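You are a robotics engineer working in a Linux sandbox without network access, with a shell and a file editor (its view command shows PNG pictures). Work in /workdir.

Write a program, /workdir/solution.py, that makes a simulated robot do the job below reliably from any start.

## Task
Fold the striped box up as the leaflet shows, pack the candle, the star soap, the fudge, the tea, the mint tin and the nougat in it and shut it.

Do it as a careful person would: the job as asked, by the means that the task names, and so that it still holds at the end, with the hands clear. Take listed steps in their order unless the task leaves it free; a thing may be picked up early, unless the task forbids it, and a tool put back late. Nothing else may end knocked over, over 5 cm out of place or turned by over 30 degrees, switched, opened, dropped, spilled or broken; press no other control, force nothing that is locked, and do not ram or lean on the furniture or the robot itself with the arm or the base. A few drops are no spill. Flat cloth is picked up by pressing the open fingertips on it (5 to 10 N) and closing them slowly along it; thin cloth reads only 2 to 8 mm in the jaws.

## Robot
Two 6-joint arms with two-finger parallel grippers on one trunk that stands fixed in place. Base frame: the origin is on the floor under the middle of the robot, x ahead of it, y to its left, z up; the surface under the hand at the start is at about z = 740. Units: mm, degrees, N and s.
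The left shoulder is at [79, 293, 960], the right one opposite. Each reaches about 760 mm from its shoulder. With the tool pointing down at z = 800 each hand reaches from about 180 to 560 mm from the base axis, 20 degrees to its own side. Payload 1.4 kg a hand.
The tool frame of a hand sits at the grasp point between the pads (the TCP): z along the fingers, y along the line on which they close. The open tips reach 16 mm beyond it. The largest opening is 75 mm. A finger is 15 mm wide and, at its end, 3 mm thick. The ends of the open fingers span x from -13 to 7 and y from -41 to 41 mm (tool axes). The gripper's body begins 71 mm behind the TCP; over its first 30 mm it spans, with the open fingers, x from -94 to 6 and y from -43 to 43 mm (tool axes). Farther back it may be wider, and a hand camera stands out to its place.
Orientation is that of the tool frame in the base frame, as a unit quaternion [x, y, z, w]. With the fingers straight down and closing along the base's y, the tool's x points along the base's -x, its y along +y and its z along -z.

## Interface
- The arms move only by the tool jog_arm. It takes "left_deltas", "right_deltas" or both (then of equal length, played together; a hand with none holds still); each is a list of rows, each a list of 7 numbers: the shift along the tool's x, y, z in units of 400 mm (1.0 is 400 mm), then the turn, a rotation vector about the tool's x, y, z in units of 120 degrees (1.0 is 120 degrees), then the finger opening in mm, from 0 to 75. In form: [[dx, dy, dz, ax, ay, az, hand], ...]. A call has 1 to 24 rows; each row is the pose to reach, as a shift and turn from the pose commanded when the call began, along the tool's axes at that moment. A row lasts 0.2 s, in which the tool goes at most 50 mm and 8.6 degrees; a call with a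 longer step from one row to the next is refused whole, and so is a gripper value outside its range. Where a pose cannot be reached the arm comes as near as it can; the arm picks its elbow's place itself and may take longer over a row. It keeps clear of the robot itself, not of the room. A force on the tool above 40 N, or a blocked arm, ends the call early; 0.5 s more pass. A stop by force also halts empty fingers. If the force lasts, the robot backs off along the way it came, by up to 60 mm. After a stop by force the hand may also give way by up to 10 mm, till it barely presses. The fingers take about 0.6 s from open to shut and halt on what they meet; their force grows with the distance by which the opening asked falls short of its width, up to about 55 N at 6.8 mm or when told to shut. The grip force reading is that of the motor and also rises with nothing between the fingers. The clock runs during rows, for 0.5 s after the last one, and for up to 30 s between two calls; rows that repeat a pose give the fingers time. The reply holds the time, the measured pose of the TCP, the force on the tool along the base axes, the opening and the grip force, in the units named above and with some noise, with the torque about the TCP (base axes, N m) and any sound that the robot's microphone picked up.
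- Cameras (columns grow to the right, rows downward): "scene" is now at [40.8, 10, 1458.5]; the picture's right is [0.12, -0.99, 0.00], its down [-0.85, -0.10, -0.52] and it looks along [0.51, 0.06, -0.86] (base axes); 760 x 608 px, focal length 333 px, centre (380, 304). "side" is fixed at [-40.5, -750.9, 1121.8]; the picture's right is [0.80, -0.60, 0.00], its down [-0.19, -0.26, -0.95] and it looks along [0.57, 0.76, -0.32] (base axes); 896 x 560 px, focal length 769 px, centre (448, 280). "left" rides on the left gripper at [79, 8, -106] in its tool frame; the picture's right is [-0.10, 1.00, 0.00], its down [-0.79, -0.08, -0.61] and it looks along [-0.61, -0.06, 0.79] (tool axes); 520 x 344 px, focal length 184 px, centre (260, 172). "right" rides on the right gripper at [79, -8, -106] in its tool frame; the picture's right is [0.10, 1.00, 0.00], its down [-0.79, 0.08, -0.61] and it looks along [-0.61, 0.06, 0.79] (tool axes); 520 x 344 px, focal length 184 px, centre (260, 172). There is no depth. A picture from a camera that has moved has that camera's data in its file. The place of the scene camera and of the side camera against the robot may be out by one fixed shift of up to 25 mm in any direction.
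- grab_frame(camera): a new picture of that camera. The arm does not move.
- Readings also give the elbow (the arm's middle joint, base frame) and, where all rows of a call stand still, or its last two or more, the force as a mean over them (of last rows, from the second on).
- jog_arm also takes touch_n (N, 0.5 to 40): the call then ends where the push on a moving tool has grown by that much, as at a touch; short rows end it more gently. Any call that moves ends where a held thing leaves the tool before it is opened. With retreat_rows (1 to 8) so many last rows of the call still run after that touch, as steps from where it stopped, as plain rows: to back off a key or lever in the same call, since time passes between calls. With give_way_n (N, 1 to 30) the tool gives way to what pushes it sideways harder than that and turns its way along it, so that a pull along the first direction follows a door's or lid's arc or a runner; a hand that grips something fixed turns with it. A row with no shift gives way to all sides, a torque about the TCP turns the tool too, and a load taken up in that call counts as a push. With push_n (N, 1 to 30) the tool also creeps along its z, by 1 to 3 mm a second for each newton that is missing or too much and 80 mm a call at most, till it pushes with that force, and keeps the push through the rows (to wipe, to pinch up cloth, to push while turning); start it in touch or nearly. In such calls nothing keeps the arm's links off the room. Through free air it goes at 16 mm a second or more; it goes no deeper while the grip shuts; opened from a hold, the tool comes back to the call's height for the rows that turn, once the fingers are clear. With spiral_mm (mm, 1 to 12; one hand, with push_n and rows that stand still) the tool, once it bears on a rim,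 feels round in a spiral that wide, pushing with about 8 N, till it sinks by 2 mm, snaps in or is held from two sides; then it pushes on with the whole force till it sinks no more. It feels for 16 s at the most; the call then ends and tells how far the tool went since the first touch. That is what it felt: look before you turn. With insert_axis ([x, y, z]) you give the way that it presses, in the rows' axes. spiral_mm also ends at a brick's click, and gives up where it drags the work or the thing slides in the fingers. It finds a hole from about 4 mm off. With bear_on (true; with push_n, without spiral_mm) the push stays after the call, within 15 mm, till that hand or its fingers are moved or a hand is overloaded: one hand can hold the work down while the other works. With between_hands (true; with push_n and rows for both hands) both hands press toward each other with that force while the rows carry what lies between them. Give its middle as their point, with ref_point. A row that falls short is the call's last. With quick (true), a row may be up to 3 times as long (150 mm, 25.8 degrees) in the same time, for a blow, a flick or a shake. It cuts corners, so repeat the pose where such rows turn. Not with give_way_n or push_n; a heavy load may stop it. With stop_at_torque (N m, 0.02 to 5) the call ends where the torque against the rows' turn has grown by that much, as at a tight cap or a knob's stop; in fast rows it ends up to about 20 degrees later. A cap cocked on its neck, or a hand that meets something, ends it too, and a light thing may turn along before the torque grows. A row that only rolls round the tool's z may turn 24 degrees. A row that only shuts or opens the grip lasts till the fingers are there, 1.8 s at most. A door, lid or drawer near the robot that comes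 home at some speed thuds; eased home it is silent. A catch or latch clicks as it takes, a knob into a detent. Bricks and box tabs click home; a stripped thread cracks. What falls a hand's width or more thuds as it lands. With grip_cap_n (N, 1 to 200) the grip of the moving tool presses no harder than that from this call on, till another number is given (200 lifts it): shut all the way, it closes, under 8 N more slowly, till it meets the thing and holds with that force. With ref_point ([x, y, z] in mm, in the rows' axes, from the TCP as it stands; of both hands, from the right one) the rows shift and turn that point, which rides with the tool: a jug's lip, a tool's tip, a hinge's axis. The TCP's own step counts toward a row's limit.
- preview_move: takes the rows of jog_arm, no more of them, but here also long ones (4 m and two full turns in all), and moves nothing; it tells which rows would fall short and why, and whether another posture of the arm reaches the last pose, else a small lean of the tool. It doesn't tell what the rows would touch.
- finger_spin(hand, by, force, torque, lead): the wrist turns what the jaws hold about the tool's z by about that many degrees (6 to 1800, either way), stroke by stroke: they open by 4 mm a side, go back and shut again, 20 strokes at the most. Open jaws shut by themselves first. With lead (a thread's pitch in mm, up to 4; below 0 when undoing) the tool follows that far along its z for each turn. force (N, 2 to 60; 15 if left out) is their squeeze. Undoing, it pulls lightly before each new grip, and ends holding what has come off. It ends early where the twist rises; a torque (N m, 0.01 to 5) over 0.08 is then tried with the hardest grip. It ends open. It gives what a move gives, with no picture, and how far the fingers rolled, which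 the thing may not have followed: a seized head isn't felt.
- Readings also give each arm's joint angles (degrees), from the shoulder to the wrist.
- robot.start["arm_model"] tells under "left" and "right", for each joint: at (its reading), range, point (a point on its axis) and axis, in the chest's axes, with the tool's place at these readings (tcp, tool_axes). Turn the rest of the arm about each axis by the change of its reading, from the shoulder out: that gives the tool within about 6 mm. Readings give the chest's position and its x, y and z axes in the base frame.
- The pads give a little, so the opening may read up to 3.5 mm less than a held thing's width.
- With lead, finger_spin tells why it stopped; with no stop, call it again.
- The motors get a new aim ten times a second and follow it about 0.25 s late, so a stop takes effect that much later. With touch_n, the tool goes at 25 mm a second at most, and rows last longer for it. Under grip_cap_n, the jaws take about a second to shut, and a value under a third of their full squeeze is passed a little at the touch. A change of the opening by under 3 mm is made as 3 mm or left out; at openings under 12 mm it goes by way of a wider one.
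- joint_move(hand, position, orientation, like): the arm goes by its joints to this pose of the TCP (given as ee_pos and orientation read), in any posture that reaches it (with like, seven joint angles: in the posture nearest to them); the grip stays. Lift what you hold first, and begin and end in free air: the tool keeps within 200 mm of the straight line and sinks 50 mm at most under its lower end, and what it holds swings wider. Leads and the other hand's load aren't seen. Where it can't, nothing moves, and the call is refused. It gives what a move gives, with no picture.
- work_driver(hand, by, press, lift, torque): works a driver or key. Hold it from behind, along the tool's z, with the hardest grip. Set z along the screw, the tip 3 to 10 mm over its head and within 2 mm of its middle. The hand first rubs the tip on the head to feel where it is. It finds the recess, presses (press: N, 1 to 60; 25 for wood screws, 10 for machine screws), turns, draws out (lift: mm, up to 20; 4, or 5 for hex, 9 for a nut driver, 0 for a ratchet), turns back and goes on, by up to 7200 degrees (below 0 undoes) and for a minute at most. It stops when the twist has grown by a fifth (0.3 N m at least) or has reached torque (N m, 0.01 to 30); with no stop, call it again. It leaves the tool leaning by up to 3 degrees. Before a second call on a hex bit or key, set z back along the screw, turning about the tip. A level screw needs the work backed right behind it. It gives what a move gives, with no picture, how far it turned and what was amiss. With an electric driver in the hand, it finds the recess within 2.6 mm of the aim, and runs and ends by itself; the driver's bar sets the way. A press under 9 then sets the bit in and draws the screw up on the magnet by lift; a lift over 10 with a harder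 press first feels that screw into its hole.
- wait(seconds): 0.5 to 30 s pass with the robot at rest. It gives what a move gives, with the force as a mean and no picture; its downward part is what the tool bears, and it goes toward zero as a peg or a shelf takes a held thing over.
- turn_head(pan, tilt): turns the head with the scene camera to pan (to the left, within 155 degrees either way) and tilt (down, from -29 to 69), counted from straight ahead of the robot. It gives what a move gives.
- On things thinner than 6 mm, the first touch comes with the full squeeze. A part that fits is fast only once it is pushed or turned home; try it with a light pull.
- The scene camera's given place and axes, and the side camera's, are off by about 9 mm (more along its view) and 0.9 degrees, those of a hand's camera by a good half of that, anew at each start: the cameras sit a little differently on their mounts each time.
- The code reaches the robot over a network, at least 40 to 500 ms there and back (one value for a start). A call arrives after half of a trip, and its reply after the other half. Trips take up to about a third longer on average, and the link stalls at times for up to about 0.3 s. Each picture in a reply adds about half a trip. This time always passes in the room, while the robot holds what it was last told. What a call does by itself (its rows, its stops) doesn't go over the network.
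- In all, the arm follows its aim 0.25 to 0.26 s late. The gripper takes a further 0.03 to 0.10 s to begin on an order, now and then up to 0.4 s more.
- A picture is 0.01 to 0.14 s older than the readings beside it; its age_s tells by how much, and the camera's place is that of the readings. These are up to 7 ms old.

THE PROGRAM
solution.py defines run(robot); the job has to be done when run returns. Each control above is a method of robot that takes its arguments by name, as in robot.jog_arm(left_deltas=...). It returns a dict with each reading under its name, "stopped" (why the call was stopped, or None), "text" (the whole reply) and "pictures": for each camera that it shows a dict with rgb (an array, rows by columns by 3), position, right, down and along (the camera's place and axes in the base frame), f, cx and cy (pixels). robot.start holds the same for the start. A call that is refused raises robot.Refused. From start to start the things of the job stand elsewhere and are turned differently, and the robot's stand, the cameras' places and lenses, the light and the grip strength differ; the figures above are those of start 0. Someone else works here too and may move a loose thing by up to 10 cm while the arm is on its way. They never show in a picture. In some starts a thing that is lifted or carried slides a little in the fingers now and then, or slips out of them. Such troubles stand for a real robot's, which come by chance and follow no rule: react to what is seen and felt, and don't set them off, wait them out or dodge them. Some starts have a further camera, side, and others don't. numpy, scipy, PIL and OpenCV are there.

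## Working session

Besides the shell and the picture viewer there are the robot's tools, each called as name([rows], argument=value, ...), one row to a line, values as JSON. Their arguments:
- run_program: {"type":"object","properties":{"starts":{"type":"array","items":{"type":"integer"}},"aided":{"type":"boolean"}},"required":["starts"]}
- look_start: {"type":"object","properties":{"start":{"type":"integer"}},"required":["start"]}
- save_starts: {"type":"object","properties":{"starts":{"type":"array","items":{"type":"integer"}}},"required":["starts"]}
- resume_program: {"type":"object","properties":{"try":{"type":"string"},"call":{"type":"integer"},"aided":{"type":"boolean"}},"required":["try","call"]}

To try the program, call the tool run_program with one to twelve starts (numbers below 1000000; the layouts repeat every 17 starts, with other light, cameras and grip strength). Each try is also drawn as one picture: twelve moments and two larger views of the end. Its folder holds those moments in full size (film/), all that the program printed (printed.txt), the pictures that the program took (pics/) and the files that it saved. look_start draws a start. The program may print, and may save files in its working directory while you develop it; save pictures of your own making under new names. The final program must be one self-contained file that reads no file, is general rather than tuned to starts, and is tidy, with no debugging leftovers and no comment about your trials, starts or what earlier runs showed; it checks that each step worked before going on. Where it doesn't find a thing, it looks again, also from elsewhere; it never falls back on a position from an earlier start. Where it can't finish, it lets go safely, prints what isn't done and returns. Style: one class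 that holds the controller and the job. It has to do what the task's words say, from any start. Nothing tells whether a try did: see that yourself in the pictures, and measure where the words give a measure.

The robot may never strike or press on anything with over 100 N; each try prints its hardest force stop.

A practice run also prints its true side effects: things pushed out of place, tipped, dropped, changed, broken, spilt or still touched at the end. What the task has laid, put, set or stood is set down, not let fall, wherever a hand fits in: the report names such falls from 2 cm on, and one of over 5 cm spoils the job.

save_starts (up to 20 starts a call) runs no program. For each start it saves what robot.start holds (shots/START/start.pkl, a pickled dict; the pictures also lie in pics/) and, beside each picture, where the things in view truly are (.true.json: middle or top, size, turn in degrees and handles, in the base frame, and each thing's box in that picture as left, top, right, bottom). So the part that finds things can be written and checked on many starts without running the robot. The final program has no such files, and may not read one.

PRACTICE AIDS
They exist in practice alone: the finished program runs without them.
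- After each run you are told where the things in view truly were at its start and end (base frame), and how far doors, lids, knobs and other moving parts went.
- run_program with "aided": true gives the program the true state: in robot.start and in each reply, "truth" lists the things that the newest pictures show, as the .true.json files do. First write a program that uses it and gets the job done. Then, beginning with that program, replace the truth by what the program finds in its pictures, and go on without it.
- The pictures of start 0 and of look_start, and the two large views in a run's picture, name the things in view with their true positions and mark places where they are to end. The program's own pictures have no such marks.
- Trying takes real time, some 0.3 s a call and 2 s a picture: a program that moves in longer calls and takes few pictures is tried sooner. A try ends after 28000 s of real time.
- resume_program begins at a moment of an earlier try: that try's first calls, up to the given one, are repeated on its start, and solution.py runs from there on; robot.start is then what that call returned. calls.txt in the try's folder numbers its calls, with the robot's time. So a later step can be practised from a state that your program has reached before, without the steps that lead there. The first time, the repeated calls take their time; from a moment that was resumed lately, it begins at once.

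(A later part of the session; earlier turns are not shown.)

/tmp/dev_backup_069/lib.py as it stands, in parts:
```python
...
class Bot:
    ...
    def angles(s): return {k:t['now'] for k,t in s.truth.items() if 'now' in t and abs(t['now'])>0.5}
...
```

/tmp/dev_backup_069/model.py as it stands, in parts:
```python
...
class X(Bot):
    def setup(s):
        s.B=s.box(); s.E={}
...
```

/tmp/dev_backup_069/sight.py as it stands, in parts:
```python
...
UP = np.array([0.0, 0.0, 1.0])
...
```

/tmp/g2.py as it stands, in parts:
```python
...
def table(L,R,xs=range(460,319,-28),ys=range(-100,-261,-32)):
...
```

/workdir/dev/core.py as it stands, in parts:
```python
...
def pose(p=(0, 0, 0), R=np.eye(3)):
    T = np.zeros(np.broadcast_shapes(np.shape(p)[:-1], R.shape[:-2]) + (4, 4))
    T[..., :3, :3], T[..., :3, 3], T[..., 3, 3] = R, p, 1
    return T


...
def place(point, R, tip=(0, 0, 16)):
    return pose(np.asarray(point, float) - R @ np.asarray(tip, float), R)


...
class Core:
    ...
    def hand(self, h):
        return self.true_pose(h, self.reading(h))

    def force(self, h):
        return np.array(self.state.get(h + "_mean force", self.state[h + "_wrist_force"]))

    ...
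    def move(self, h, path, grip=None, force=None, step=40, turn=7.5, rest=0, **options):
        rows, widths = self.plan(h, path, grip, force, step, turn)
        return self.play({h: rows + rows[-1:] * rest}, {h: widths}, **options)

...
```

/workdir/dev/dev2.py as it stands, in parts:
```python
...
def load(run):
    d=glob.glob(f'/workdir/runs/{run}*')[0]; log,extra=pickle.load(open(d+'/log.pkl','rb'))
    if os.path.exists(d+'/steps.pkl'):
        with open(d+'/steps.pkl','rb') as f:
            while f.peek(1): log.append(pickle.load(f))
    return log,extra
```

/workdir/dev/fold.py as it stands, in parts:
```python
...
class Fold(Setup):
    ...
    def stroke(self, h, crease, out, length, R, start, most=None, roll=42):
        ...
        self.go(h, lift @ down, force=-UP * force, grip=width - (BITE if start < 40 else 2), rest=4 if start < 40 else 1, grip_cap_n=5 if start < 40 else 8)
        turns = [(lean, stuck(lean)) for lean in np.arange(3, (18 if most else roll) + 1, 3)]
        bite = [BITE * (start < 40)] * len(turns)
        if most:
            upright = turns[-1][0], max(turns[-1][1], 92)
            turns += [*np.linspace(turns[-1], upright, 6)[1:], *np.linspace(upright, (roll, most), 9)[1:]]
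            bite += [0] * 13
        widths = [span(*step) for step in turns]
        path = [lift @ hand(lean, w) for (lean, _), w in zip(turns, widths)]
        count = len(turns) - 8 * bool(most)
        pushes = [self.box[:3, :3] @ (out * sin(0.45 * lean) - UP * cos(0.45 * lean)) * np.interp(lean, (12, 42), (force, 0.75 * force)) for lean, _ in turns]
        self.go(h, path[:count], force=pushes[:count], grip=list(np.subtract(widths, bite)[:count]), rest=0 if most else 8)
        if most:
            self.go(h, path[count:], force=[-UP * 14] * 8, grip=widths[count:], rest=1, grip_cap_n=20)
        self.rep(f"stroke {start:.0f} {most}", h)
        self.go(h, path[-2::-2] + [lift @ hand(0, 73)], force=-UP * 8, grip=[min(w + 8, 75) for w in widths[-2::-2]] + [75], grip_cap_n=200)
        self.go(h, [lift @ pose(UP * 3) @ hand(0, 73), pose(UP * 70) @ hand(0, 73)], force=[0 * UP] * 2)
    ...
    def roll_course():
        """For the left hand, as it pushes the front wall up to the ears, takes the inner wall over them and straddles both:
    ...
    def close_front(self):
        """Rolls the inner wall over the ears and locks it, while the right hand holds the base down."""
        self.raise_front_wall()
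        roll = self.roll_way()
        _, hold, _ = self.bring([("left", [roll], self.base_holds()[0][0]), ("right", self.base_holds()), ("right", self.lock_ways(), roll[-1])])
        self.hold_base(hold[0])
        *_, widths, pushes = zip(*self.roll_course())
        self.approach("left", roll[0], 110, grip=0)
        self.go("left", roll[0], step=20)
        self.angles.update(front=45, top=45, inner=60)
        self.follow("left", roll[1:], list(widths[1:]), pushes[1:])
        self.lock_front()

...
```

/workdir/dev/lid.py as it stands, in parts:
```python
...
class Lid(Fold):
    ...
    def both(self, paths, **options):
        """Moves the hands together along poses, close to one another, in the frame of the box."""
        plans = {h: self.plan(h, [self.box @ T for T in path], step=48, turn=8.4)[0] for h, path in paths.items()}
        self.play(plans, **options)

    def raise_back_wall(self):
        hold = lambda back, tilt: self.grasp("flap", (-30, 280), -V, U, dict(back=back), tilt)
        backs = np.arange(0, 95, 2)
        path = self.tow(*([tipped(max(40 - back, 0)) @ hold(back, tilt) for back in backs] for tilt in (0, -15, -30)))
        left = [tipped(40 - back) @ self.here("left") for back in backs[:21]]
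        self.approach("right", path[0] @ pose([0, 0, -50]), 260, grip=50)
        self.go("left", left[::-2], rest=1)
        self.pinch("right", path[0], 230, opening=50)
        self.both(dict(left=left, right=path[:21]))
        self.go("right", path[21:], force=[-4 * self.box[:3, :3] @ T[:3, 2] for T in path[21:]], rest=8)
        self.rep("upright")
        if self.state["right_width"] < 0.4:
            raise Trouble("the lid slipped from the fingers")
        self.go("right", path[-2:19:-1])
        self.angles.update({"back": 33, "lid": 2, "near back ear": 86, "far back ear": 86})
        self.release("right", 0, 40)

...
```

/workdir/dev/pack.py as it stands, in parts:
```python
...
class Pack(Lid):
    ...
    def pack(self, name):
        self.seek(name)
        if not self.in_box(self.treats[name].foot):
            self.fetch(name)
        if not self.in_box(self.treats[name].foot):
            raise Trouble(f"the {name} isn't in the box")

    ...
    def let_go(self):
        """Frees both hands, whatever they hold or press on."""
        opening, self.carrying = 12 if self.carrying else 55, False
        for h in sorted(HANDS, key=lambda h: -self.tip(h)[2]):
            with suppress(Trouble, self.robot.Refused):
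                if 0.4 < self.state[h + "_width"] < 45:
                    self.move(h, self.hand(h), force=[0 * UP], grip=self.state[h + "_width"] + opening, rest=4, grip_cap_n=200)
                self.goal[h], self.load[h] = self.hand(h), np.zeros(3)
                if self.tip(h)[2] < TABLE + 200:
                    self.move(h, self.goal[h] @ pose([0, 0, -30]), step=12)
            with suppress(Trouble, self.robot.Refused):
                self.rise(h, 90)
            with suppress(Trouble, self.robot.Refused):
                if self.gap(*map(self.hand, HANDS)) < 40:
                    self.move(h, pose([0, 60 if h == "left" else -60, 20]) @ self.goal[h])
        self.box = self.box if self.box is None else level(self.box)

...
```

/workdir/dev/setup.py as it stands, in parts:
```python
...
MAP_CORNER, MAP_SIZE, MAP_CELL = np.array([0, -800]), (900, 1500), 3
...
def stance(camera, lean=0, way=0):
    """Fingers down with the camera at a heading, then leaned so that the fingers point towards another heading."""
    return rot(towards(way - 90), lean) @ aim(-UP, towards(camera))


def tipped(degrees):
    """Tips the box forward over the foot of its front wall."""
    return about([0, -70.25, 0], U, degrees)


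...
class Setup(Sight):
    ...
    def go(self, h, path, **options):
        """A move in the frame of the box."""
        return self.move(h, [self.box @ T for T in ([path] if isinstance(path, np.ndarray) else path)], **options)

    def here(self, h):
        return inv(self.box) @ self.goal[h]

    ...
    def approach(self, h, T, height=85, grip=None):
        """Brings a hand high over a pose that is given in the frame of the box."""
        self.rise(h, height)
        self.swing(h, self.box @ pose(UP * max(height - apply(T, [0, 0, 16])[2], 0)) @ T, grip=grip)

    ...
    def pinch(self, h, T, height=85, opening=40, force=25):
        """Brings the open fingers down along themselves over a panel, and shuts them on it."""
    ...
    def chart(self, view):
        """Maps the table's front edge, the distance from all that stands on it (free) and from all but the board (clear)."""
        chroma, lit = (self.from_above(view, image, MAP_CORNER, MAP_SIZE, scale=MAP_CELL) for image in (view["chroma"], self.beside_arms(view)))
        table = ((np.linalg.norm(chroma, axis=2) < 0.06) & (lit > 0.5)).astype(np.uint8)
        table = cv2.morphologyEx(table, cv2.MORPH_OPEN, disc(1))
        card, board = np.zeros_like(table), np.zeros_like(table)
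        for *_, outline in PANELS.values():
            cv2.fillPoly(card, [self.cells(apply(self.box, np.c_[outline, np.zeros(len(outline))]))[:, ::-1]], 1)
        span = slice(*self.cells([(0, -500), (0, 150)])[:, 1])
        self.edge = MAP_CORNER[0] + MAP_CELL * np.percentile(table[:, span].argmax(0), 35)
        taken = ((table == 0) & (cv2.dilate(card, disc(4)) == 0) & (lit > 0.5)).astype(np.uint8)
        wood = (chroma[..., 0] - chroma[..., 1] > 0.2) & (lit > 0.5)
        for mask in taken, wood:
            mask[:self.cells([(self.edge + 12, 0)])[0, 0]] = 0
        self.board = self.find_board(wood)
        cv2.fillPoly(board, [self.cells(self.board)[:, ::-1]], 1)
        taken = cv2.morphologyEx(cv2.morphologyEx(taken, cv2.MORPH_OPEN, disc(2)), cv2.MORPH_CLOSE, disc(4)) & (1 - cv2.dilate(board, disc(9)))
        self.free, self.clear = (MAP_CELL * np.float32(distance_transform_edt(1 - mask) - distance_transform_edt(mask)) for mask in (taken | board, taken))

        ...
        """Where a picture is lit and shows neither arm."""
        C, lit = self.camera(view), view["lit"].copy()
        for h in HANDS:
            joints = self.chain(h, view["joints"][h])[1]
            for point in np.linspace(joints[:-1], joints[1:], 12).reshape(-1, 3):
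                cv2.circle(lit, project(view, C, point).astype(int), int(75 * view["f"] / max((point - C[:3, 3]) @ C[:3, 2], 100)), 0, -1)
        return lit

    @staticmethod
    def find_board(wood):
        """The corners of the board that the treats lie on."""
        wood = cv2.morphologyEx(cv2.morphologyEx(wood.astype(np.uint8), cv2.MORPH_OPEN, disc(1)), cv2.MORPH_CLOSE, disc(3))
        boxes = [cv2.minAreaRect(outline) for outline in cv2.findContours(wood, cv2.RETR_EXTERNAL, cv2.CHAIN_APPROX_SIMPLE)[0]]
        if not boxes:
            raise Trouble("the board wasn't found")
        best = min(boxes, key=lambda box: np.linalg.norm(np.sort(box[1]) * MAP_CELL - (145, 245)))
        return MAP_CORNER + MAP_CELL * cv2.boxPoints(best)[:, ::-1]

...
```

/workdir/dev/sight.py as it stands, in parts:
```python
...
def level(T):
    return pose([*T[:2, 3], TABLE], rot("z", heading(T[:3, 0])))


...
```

```bash
cd /workdir; for s in 3 13; do grep -E " stroke |see right.* (ns|fs|inner) [0-9-]+>|DONE (raise the (near|far)|bend)" runs/070_start$s/log.txt | head -42 | sed -E 's/ +/ /g; s/\[ /[/g; s/(ffe|fbe|nfe|nbe)=[-0-9]+ //g; s/tip \[[^]]*\] //; s/see right [^]]*\] [-0-9.]+//' | awk '/stroke/{printf "%s",$0; next}{print " >>"$3,$4}' | cut -c1-150; done
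```

```text
 >>ns 0>-1~2(0)
69 216s stroke -1 None e [0.8 -2.2 -4.3] F [-1. 0. 11.] w 49.7 0.1 ns=16 [422 -310 0 y26 t0] >>ns 11>15~3(16)
78 231s stroke 15 None e [2.2 -4.4 -3.1] F [2. 1. 9.] w 47.5 3.0 ns=55 [412 -313 0 y25 t0] >>ns 27>19~3(20)
90 249s stroke 19 None e [1.4 -5.4 -4. ] F [1. 1. 10.] w 44.3 0.0 ns=31 [405 -317 0 y24 t0] >>ns 31>32~2(31)
101 266s stroke 32 130 e [-1.4 -1.8 -1.8] F [0. 1. 12.] w 19.1 0.0 ns=128 [405 -316 0 y24 t0] >>ns 70>68~2(67)
 >>DONE raise
 >>fs 0>-2~3(0)
122 307s stroke -2 None e [3.1 -2.1 -4.4] F [1. 1. 12.] w 51.5 0.0 fs=2 ns=67 [390 -202 0 y179 t0] >>fs 10>1~3(2)
132 324s stroke 1 None e [-0.3 -5.1 -4. ] F [-2. 1. 7.] w 50.4 0.0 fs=15 ns=67 [383 -201 0 y-180 t0] >>fs 13>13~3(15)
142 340s stroke 13 None e [-0.7 -6. -4.5] F [-2. 1. 7.] w 47.9 3.0 fs=50 ns=67 [370 -202 0 y-178 t0] >>fs 25>17~3(18)
 >>fs 29>23~3(24)
164 370s stroke 23 None e [4.3 -3.1 -6.3] F [0. 1. 10.] w 41.0 0.0 fs=98 ns=66 [366 -203 0 y-178 t0] >>fs 35>51~2(51)
175 386s stroke 51 130 e [2.2 -1.1 -2.7] F [1. 1. 11.] w 25.9 0.0 fs=130 ns=66 [366 -203 0 y-178 t0] >>fs 70>67~2(66)
 >>DONE raise
 >>ns 68>68~2(66)
 >>ns 86>78~8(85)
 >>fs 68>65~1(65)
 >>fs 86>87~1(85)
 >>ns 78>78~5(85)
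 >>ns 86>83~7(87)
 >>inner 0>4~2(0)
250 498s stroke 4 None e [-0.4 -0.5 -5.4] F [2. -2. 10.] w 49.7 0.1 fs=84 inner=7 ns=87 [367 -213 0 y-177 t0] >>inner 16>10~2(7)
260 514s stroke 10 None e [-2.2 -0.4 -4.7] F [-1. -1. 10.] w 47.9 0.1 fs=84 inner=12 ns=87 [368 -223 0 y-177 t0] >>inner 22>17~2(12)
270 531s stroke 17 None e [-2.2 -2.3 -2.8] F [-2. -3. 9.] w 48.2 3.7 fs=84 top=8 inner=49 ns=87 [370 -234 0 y-176 t0] >>inner 29>23~2(20)
280 547s stroke 23 None e [-0.3 2.7 -5.1] F [-0. 4. 15.] w 40.7 0.1 fs=84 top=9 inner=90 ns=87 [369 -234 0 y-176 t0] >>inner 35>48~2(47)
 >>DONE bend
 >>fs 0>-2~2(0)
68 226s stroke -2 None e [-0.9 -3.3 -3.6] F [-2. 1. 10.] w 51.8 0.1 fs=12 [329 -194 0 y167 t0] >>fs 10>10~3(12)
77 242s stroke 10 None e [-1.3 -3.4 -2.9] F [-1. -1. 9.] w 47.4 5.2 fs=46 [318 -193 0 y168 t0] >>fs 22>15~3(16)
86 258s stroke 15 None e [-2.5 -4.7 -2.6] F [-2. 2. 8.] w 47.2 3.4 fs=56 [309 -191 0 y169 t0] >>fs 27>20~3(21)
98 276s stroke 20 None e [-3.1 -5.7 -0.1] F [-3. 2. 9.] w 42.9 4.3 fs=64 [298 -190 0 y170 t0] >>fs 32>34~2(34)
108 292s stroke 34 130 e [-0.5 -1.5 0.2] F [4. 1. 14.] w 19.2 0.0 fs=129 [298 -190 0 y171 t0] >>fs 70>68~1(67)
 >>DONE raise
 >>ns 0>1~3(0)
130 330s stroke 1 None e [3. -1.8 -5.9] F [3. 1. 5.] w 50.9 0.1 ns=4 fs=67 [363 -190 0 y177 t0] >>ns 13>5~3(4)
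142 349s stroke 5 None e [3.1 -1.6 -6. ] F [3. 1. 5.] w 50.1 0.0 ns=7 fs=67 [368 -190 0 y177 t0] >>ns 17>7~3(7)
152 365s stroke 7 None e [4.3 -0.3 -5.2] F [1. 1. 6.] w 49.8 0.0 ns=14 fs=67 [371 -190 0 y177 t0] >>ns 19>13~3(14)
162 382s stroke 13 None e [4.9 -0.2 -5.4] F [4. 2. 5.] w 46.6 0.0 ns=18 fs=67 [379 -192 0 y176 t0] >>ns 25>18~3(18)
 >>ns 18>19~3(18)
182 416s stroke 19 None e [6.1 -1.5 -3.1] F [-0. -1. 6.] w 45.3 4.9 ns=57 fs=68 [366 -196 0 y179 t0] >>ns 31>26~3(26)
192 432s stroke 26 None e [7.5 -0.3 -2.1] F [3. 1. 7.] w 43.0 4.0 ns=67 fs=67 [376 -197 0 y178 t0] >>ns 38>30~3(30)
 >>ns 30>30~3(30)
213 468s stroke 30 130 e [-0. -0.4 -3.2] F [4. 0. 6.] w 17.1 0.1 ns=118 fs=66 [368 -198 0 y179 t0] >>ns 70>60~2(59)
 >>DONE raise
 >>ns 60>59~2(58)
 >>ns 86>87~2(85)
 >>fs 68>68~1(67)
 >>fs 86>88~1(85)
 >>inner 0>1~3(0)
274 584s stroke 1 None e [0.7 1.5 -6.6] F [1. -2. 8.] w 49.5 0.0 top=2 ns=85 fs=85 [373 -351 0 y178 t0] >>inner 13>5~3(1)
285 602s stroke 5 None e [1.4 2.3 -6.8] F [1. -2. 8.] w 47.9 0.2 top=3 inner=2 ns=85 fs=85 [373 -361 0 y178 t0] >>inner 17>7~2(2)
295 619s stroke 7 None e [0.6 1.8 -6.4] F [1. -1. 8.] w 48.3 0.1 top=4 inner=3 ns=85 fs=85 [373 -371 0 y179 t0] >>inner 19>9~3(3)
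305 636s stroke 9 None e [1.9 -1.7 -4.5] F [1. -3. 7.] w 51.4 3.7 top=23 inner=27 ns=85 fs=85 [374 -380 0 y180 t0]
```

```bash
cd /workdir; python - <<'EOF_PY'
def rep(a,b):
    global s
    assert s.count(a)==1,(a,s.count(a)); s=s.replace(a,b)
def between(a,b,new):
    global s
    i=s.index(a); j=s.index(b,i) if b else len(s); s=s[:i]+new+s[j:]
s=open('dev/fold.py').read()
between("        path = [lift @ hand(lean, w)","    @staticmethod\n    def stroke_ways",'''        path, grips = [hand(lean, w) for (lean, _), w in zip(turns, widths)], list(np.subtract(widths, bite))
        count = len(turns) - 8 * bool(most)
        pushes = [self.box[:3, :3] @ (out * sin(0.45 * lean) - UP * cos(0.45 * lean)) * np.interp(lean, (12, 42), (force, 0.75 * force)) for lean, _ in turns]
        for i in range(0, count, 4):
            part = slice(i, min(i + 4, count))
            self.go(h, [lift @ T for T in path[part]], force=pushes[part], grip=grips[part], rest=1 if most or part.stop < count else 8)
            lift = pose(UP * np.clip((self.force(h)[2] + self.load[h][2] + 2) / 3.5, -2.5, 2.5)) @ lift
        path = [lift @ T for T in path]
        if most:
            self.go(h, path[count:], force=[-UP * 14] * 8, grip=widths[count:], rest=1, grip_cap_n=20)
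        self.rep(f"stroke {start:.0f} {most}", h)
        self.go(h, path[-2::-2] + [lift @ hand(0, 73)], force=-UP * 4, grip=[min(w + 8, 75) for w in widths[-2::-2]] + [75], grip_cap_n=200)
        self.go(h, [lift @ pose(UP * 5) @ hand(0, 73), pose(UP * 70) @ hand(0, 73)], force=[0 * UP] * 2)

''')
between("    @staticmethod\n    def roll_course","    @staticmethod\n    def base_holds",'''    def roll_course(self):
        """For the left hand, as it pushes the front wall up to the ears, takes the inner wall over them and straddles both:
        where its inner fingertip goes, how the hand leans, how far it is open and how it pushes."""
        polar = lambda radius, angle: radius * np.array([cos(angle), sin(angle)])
        stages = [(34, 50, 22, 0), (44, 55, 22, 0), (54, 60, 22, 20), (65, 63, 20, 40), (74, 65, 16, 46), (80, 68, 12, 46), (80, 80, 8, 46),
                  (80, 92, 4, 46), (80, 104, 0, 42), (80, 116, 0, 36), (81, 128, 0, 31), (83, 140, 0, 25), (86, 152, 0, 19), (89, 164, 0, 14)]
        course = [(polar(55, front) + polar(27, front + bend), lean, width,
                   np.array([0, sin(front + bend) * (bend < 100), cos(front + bend)]) * np.interp(front + bend, (90, 160), (0, 3.5)))
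                  for front, bend, lean, width in stages]
        if self.angles["top"] + self.angles["inner"] < 80:
            return [((74, 52), 22, 0, 0 * UP)] + course
        return [((8, 82), 45, 70, 0 * UP), ((-15, 80), 45, 70, V), ((-37, 79), 45, 70, 2 * V), ((-26, 58), 30, 46, 2 * V - UP)] + course[-5:]

    def roll_way(self):
        return [place([52, -69.5 - out, up], rot("y", 22) @ stance(0, lean, 90), (0, -width / 2 - 1.5, 16)) for (out, up), lean, width, _ in self.roll_course()]

''')
rep('''        roll = self.roll_way()
''','''        roll, (*_, widths, pushes) = self.roll_way(), zip(*self.roll_course())
''')
rep('''        *_, widths, pushes = zip(*self.roll_course())
        self.approach("left", roll[0], 110, grip=0)
''','''        self.approach("left", roll[0], 130, grip=widths[0])
''')
open('dev/fold.py','w').write(s)
s=open('dev/setup.py').read()
rep("        self.edge = MAP_CORNER[0] + MAP_CELL * np.percentile(table[:, span].argmax(0), 35)","        self.edge = MAP_CORNER[0] + MAP_CELL * np.percentile(table[:, span].argmax(0)[table[:, span].any(0)], 35)")
open('dev/setup.py','w').write(s)
s=open('dev/pack.py').read()
rep('''            with suppress(Trouble, self.robot.Refused):
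                if 0.4 <''','''            with suppress(Trouble, self.robot.Refused):
                if h == "left" and self.box is not None and self.box[2, 2] < 0.99:
                    self.move(h, level(self.box) @ self.here(h), force=[0 * UP], turn=4)
            with suppress(Trouble, self.robot.Refused):
                if 0.4 <''')
open('dev/pack.py','w').write(s)
s=open('dev/lid.py').read()
rep('''        self.go("left", left[::-2], rest=1)
        self.pinch("right", path[0], 230, opening=50)
        self.both(dict(left=left, right=path[:21]))
''','''        self.go("left", left[::-2], rest=1)
        flat, self.box = self.box, self.box @ tipped(40)
        self.pinch("right", tipped(-40) @ path[0], 230, opening=50)
        self.box = flat
        self.both(dict(left=left, right=path[:21]))
''')
open('dev/lid.py','w').write(s)
EOF_PY
grep -n "def approach" -A5 dev/setup.py; python dev/lint.py | grep -v top
```

```text
126:    def approach(self, h, T, height=85, grip=None):
127-        """Brings a hand high over a pose that is given in the frame of the box."""
128-        self.rise(h, height)
129-        self.swing(h, self.box @ pose(UP * max(height - apply(T, [0, 0, 16])[2], 0)) @ T, grip=grip)
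130-
131-    def press(self, h, T, force, **options):
pack unused attempt
pack unused agenda
```

```bash
cd /workdir; wc -l dev/*.py; cat dev/core.py
```

```text
    26 dev/cal0.py
    27 dev/cal1.py
    31 dev/cal2.py
    57 dev/cal3.py
    61 dev/cal4.py
   265 dev/core.py
    63 dev/dev2.py
    55 dev/dry.py
    46 dev/dv.py
    16 dev/ev.py
    24 dev/evfit.py
   278 dev/fold.py
    16 dev/lg.py
   110 dev/lib.py
   137 dev/lid.py
    24 dev/lint.py
    84 dev/model.py
    18 dev/mont.py
    23 dev/off.py
    23 dev/ov.py
   177 dev/pack.py
   451 dev/setup.py
   311 dev/sight.py
    28 dev/st.py
    20 dev/treats.py
  2371 total
import re
from contextlib import suppress

import cv2
import numpy as np
from scipy.spatial.transform import Rotation

HANDS = ("left", "right")
U, V, UP = np.eye(3)
DOWN = np.diag([-1.0, 1.0, -1.0])
JOINTS = [0, 1, 3, 4, 5, 6]
STIFFNESS = np.array([220.0, 350.0, 190.0, 22.0, 14.0, 11.0])
SAG = np.array([0.0, 0.08, 0.03, 0.55, 0.9, 0.0])


def pose(p=(0, 0, 0), R=np.eye(3)):
    T = np.zeros(np.broadcast_shapes(np.shape(p)[:-1], R.shape[:-2]) + (4, 4))
    T[..., :3, :3], T[..., :3, 3], T[..., 3, 3] = R, p, 1
    return T


def dot(a, b):
    return (a * b).sum(-1, keepdims=True)


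def cross(a, b):
    return a[..., [1, 2, 0]] * b[..., [2, 0, 1]] - a[..., [2, 0, 1]] * b[..., [1, 2, 0]]


def unit(v):
    v = np.asarray(v, float)
    return v / np.linalg.norm(v, axis=-1, keepdims=True)


def rot(axis, degrees):
    axis = np.eye(3)["xyz".index(axis)] if isinstance(axis, str) else unit(axis)
    return cv2.Rodrigues(axis * np.radians(degrees))[0]


def rotvec(R):
    return np.degrees(Rotation.from_matrix(R).as_rotvec())


def inv(T):
    return pose(-T[:3, :3].T @ T[:3, 3], T[:3, :3].T)


def apply(T, points):
    return np.asarray(points, float) @ np.swapaxes(T[..., :3, :3], -1, -2) + (T[..., None, :3, 3] if np.ndim(points) > 1 else T[..., :3, 3])


def about(point, axis, degrees):
    R = rot(axis, degrees)
    return pose(np.asarray(point, float) - R @ point, R)


def twist(x):
    return pose(x[:3], cv2.Rodrigues(np.radians(np.asarray(x[3:6], float)))[0])


def blend(A, B, share):
    turn = Rotation.from_matrix(A[:3, :3].T @ B[:3, :3]).as_rotvec() * share
    return pose(A[:3, 3] + share * (B[:3, 3] - A[:3, 3]), A[:3, :3] @ cv2.Rodrigues(turn)[0])


def steps(A, B, shift, turn):
    D = inv(A) @ B
    return int(np.ceil(max(np.linalg.norm(D[:3, 3]) / shift, np.linalg.norm(rotvec(D[:3, :3])) / turn, 0.01)))


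def aim(fingers, camera):
    z = unit(fingers)
    x = unit(np.asarray(camera, float) - z * (z @ camera))
    return np.c_[x, np.cross(z, x), z]


def place(point, R, tip=(0, 0, 16)):
    return pose(np.asarray(point, float) - R @ np.asarray(tip, float), R)


def sin(degrees):
    return np.sin(np.radians(degrees))


def cos(degrees):
    return np.cos(np.radians(degrees))


def atan(y, x):
    return np.degrees(np.arctan2(y, x))


def acos(x):
    return np.degrees(np.arccos(np.clip(x, -1, 1)))


class Trouble(Exception):
    pass


class Core:
    def __init__(self, robot, model=None):
        self.robot = robot
        self.state = robot.start
        self.clicks = 0
        self.carrying = False
        model = model or robot.start["arm_model"]
        self.arm = {h: self.read_arm(model[h], robot.start["chest position"]) for h in HANDS}
        self.offset = {h: np.zeros(6) for h in HANDS}
        self.sent = {h: self.reading(h) for h in HANDS}
        self.grip = {h: 75.0 for h in HANDS}
        self.load = {h: np.zeros(3) for h in HANDS}
        self.goal = {h: self.hand(h) for h in HANDS}

    @staticmethod
    def read_arm(model, chest):
        at = np.array(model["at"])[JOINTS]
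        p = np.array(model["point"])[JOINTS] + [0, 0, round(chest[2], -1)]
        axes = unit(np.array(model["axis"])[JOINTS])
        wrist = p[5] + axes[5] * ((p[4] - p[5]) @ axes[5])
        out = unit(np.r_[p[3, :2] - p[0, :2], 0])
        fore = p[3] - p[2]
        tcp = np.array(model["tcp"]) + [0, 0, round(chest[2], -1)]
        return dict(base=np.r_[p[0, :2], p[1, 2]], shoulder=(p[1] - p[0]) @ out,
                    upper=np.linalg.norm(p[2] - p[1]), fore=np.linalg.norm(fore),
                    kink=atan(fore @ out, fore[2]) - at[1] - at[2],
                    neck=np.linalg.norm(wrist - p[3]), wrist=np.array(model["tool_axes"]) @ (wrist - tcp),
                    range=np.array(model["range"])[JOINTS])

    def chain(self, h, q):
        """The hand's pose, and a point and an axis for each joint, at these joint angles."""
        a, (turn, lift, bend, bow, swing, roll) = self.arm[h], np.moveaxis(q, -1, 0)[..., None]
        out, left = cos(turn) * U + sin(turn) * V, cos(turn) * V - sin(turn) * U
        lean = lambda angle: sin(angle) * out + cos(angle) * UP
        pitch = lift + bend + bow
        shoulder = a["base"] + a["shoulder"] * out
        elbow = shoulder + a["upper"] * lean(lift)
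        knuckle = elbow + a["fore"] * lean(lift + bend + a["kink"])
        wrist = knuckle + a["neck"] * lean(pitch)
        z, pivot = lean(pitch) * sin(swing) + left * cos(swing), lean(pitch + 90)
        x = pivot * cos(roll) + cross(z, pivot) * sin(roll)
        R = np.stack([x, cross(z, x), z], -1)
        return (pose(wrist - R @ a["wrist"], R), np.stack([a["base"] + 0 * z, shoulder, elbow, knuckle, wrist, wrist], -2),
                np.stack([UP + 0 * z, left, left, left, pivot, z], -2))

    def solve(self, h, T):
        """The joint angles for a pose; one that is too far away gets an elbow beyond its range."""
        a, x, z = self.arm[h], T[..., :3, 0], T[..., :3, 2]
        w = apply(T, a["wrist"]) - a["base"]
        turn = atan(dot(w, V), dot(w, U))
        out, left = cos(turn) * U + sin(turn) * V, cos(turn) * V - sin(turn) * U
        pitch = atan(dot(z, out), dot(z, UP)) % 360
        r, s = dot(w, out) - a["shoulder"] - a["neck"] * sin(pitch), dot(w, UP) - a["neck"] * cos(pitch)
        c = (r * r + s * s - a["upper"] ** 2 - a["fore"] ** 2) / (2 * a["upper"] * a["fore"])
        bend = acos(c) - 1000 * np.maximum(c - 0.94, 0)
        lift = atan(r, s) - atan(a["fore"] * sin(bend), a["upper"] + a["fore"] * cos(bend))
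        pivot = cos(pitch) * out - sin(pitch) * UP
        roll = atan(dot(x, cross(z, pivot)), dot(x, pivot))
        return np.concatenate([turn, lift, bend - a["kink"], pitch - lift - bend + a["kink"], acos(dot(z, left)), roll], -1)

    def margin(self, h, q):
        low, high = self.arm[h]["range"].T
        return np.minimum(np.minimum(q - low, high - q).min(-1), q[..., 2] + self.arm[h]["kink"] - 20)

    def torques(self, h, q, force):
        """What the arm's weight, and a force at the fingertips, put on each joint (N m)."""
        T, points, axes = self.chain(h, q)
        torque = lambda point, push: dot(cross(point[..., None, :] - points, push), axes)[..., 0] / 1000
        masses = [(1, points[..., 1:3, :].mean(-2), 1.3), (2, points[..., 2:4, :].mean(-2), 1.0),
                  (4, points[..., 4, :], 0.85), (5, apply(T, [-40, 0, -90]), 0.65)]
        return sum((np.arange(6) <= j) * torque(middle, -9.8 * mass * UP) for j, middle, mass in masses), torque(apply(T, [0, 0, 16]), force)

    def true_pose(self, h, read):
        q = self.solve(h, read)
        return self.chain(h, q + self.offset[h] + SAG * self.torques(h, q, 0 * UP)[0])[0]

    def command(self, h, T, force=0 * UP):
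        q = self.solve(h, T)
        weight, push = self.torques(h, q, force)
        q = q - self.offset[h] - SAG * weight + np.degrees(push / STIFFNESS)
        return self.chain(h, q)[0], q

    def within_reach(self, h, T, force):
        """The command for a true pose; at the edge of its reach the hand turns about its fingertips as little as need be."""
        for turn in range(0, 31, 2):
            for axis in np.r_[np.eye(3), -np.eye(3)]:
                C, q = self.command(h, about(apply(T, [0, 0, 16]), axis, turn) @ T, force)
                if self.margin(h, q) > 0.5:
                    return C
        raise Trouble(f"the {h} hand can't reach {T[:3, 3].round()}")

    def reading(self, h):
        return pose(self.state[h + "_ee_pos"], Rotation.from_quat(self.state[h + "_orientation"]).as_matrix())

    def hand(self, h):
        return self.true_pose(h, self.reading(h))

    def force(self, h):
        return np.array(self.state.get(h + "_mean force", self.state[h + "_wrist_force"]))

    def call(self, name, **args):
        reply = getattr(self.robot, name)(**args)
        if "t" in reply:
            self.state = reply
            self.clicks += sum(line.count("click") for line in reply["text"].splitlines() if line.startswith("heard"))
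        return reply

    def play(self, rows, grips=None, **options):
        """Runs lists of commanded poses, one list a hand. Raises Trouble where they are cut short."""
        count = max(map(len, rows.values()))
        fill = lambda items: list(items) + list(items[-1:]) * (count - len(items))
        todo = {h: list(zip(fill(poses), fill((grips or {}).get(h) or [self.grip[h]]))) for h, poses in rows.items()}
        while any(todo.values()):
            gap, args = max(steps(self.sent[h], todo[h][0][0], 49, 8.5) for h in rows), {}
            for h in rows:
                T, width = todo[h][0]
                todo[h] = [(blend(self.sent[h], T, k / gap), width) for k in range(1, gap)] + todo[h]
                deltas = [(inv(self.sent[h]) @ T, width) for T, width in todo[h][:24]]
                args[h + "_deltas"] = [[*map(float, D[:3, 3] / 400), *map(float, rotvec(D[:3, :3]) / 120), float(np.clip(w, 0, 75))] for D, w in deltas]
            reply = self.call("jog_arm", **args, **options)
            why = reply["stopped"] or next((line for line in reply["text"].splitlines() if "out of reach" in line or "blocked" in line), None)
            for h in rows:
                T, self.grip[h] = todo[h][:24][-1]
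                self.sent[h] = self.reading(h) if why else T
            for h in HANDS if why else ():
                self.sync(h)
            done = 24
            if why and "held thing left" in why and not self.carrying:
                done = min(int(re.search(r"row (\d+)", reply["text"]).group(1)), *map(len, todo.values())) - 1
            elif why:
                for h in rows:
                    self.goal[h], self.load[h], self.grip[h] = self.true_pose(h, self.sent[h]), np.zeros(3), self.state[h + "_width"]
                raise Trouble(why)
            todo = {h: left[done:] for h, left in todo.items()}
        return reply

    def plan(self, h, path, grip=None, force=None, step=40, turn=7.5):
        """Rows through true poses in straight lines; grip and force (the push, base axes) hold for the end or for each pose."""
        path = [path] if isinstance(path, np.ndarray) and path.ndim == 2 else list(path)
        force = np.zeros(3) if force is None else np.asarray(force, float)
        forces = force if force.ndim == 2 else np.linspace(self.load[h], force, len(path) + 1)[1:]
        gradual = np.ndim(grip) > 0
        grips = grip if gradual else [self.grip[h] if grip is None else grip] * len(path)
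        rows, widths = [self.sent[h]], []
        last, push, width = self.goal[h], self.load[h], self.grip[h]
        for T, next_push, next_width in zip(path, forces, grips):
            count = steps(last, T, step, turn)
            for share in np.arange(1, count + 1) / count:
                C = self.within_reach(h, blend(last, T, share), push + share * (next_push - push))
                parts = steps(rows[-1], C, 48, 8.4)
                rows += [blend(rows[-1], C, k / parts) for k in range(1, parts + 1)]
                widths += [width + share * (next_width - width) if gradual else next_width] * parts
            last, push, width = T, next_push, next_width
        self.goal[h], self.load[h] = last, push
        return rows[1:], widths

    def move(self, h, path, grip=None, force=None, step=40, turn=7.5, rest=0, **options):
        rows, widths = self.plan(h, path, grip, force, step, turn)
        return self.play({h: rows + rows[-1:] * rest}, {h: widths}, **options)

    def sync(self, h):
        """Makes the robot's commanded pose the one that the program keeps."""
        T = self.sent[h]
        with suppress(self.robot.Refused):
            self.call("joint_move", hand=h, position=T[:3, 3].tolist(), orientation=Rotation.from_matrix(T[:3, :3]).as_quat().tolist())
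```

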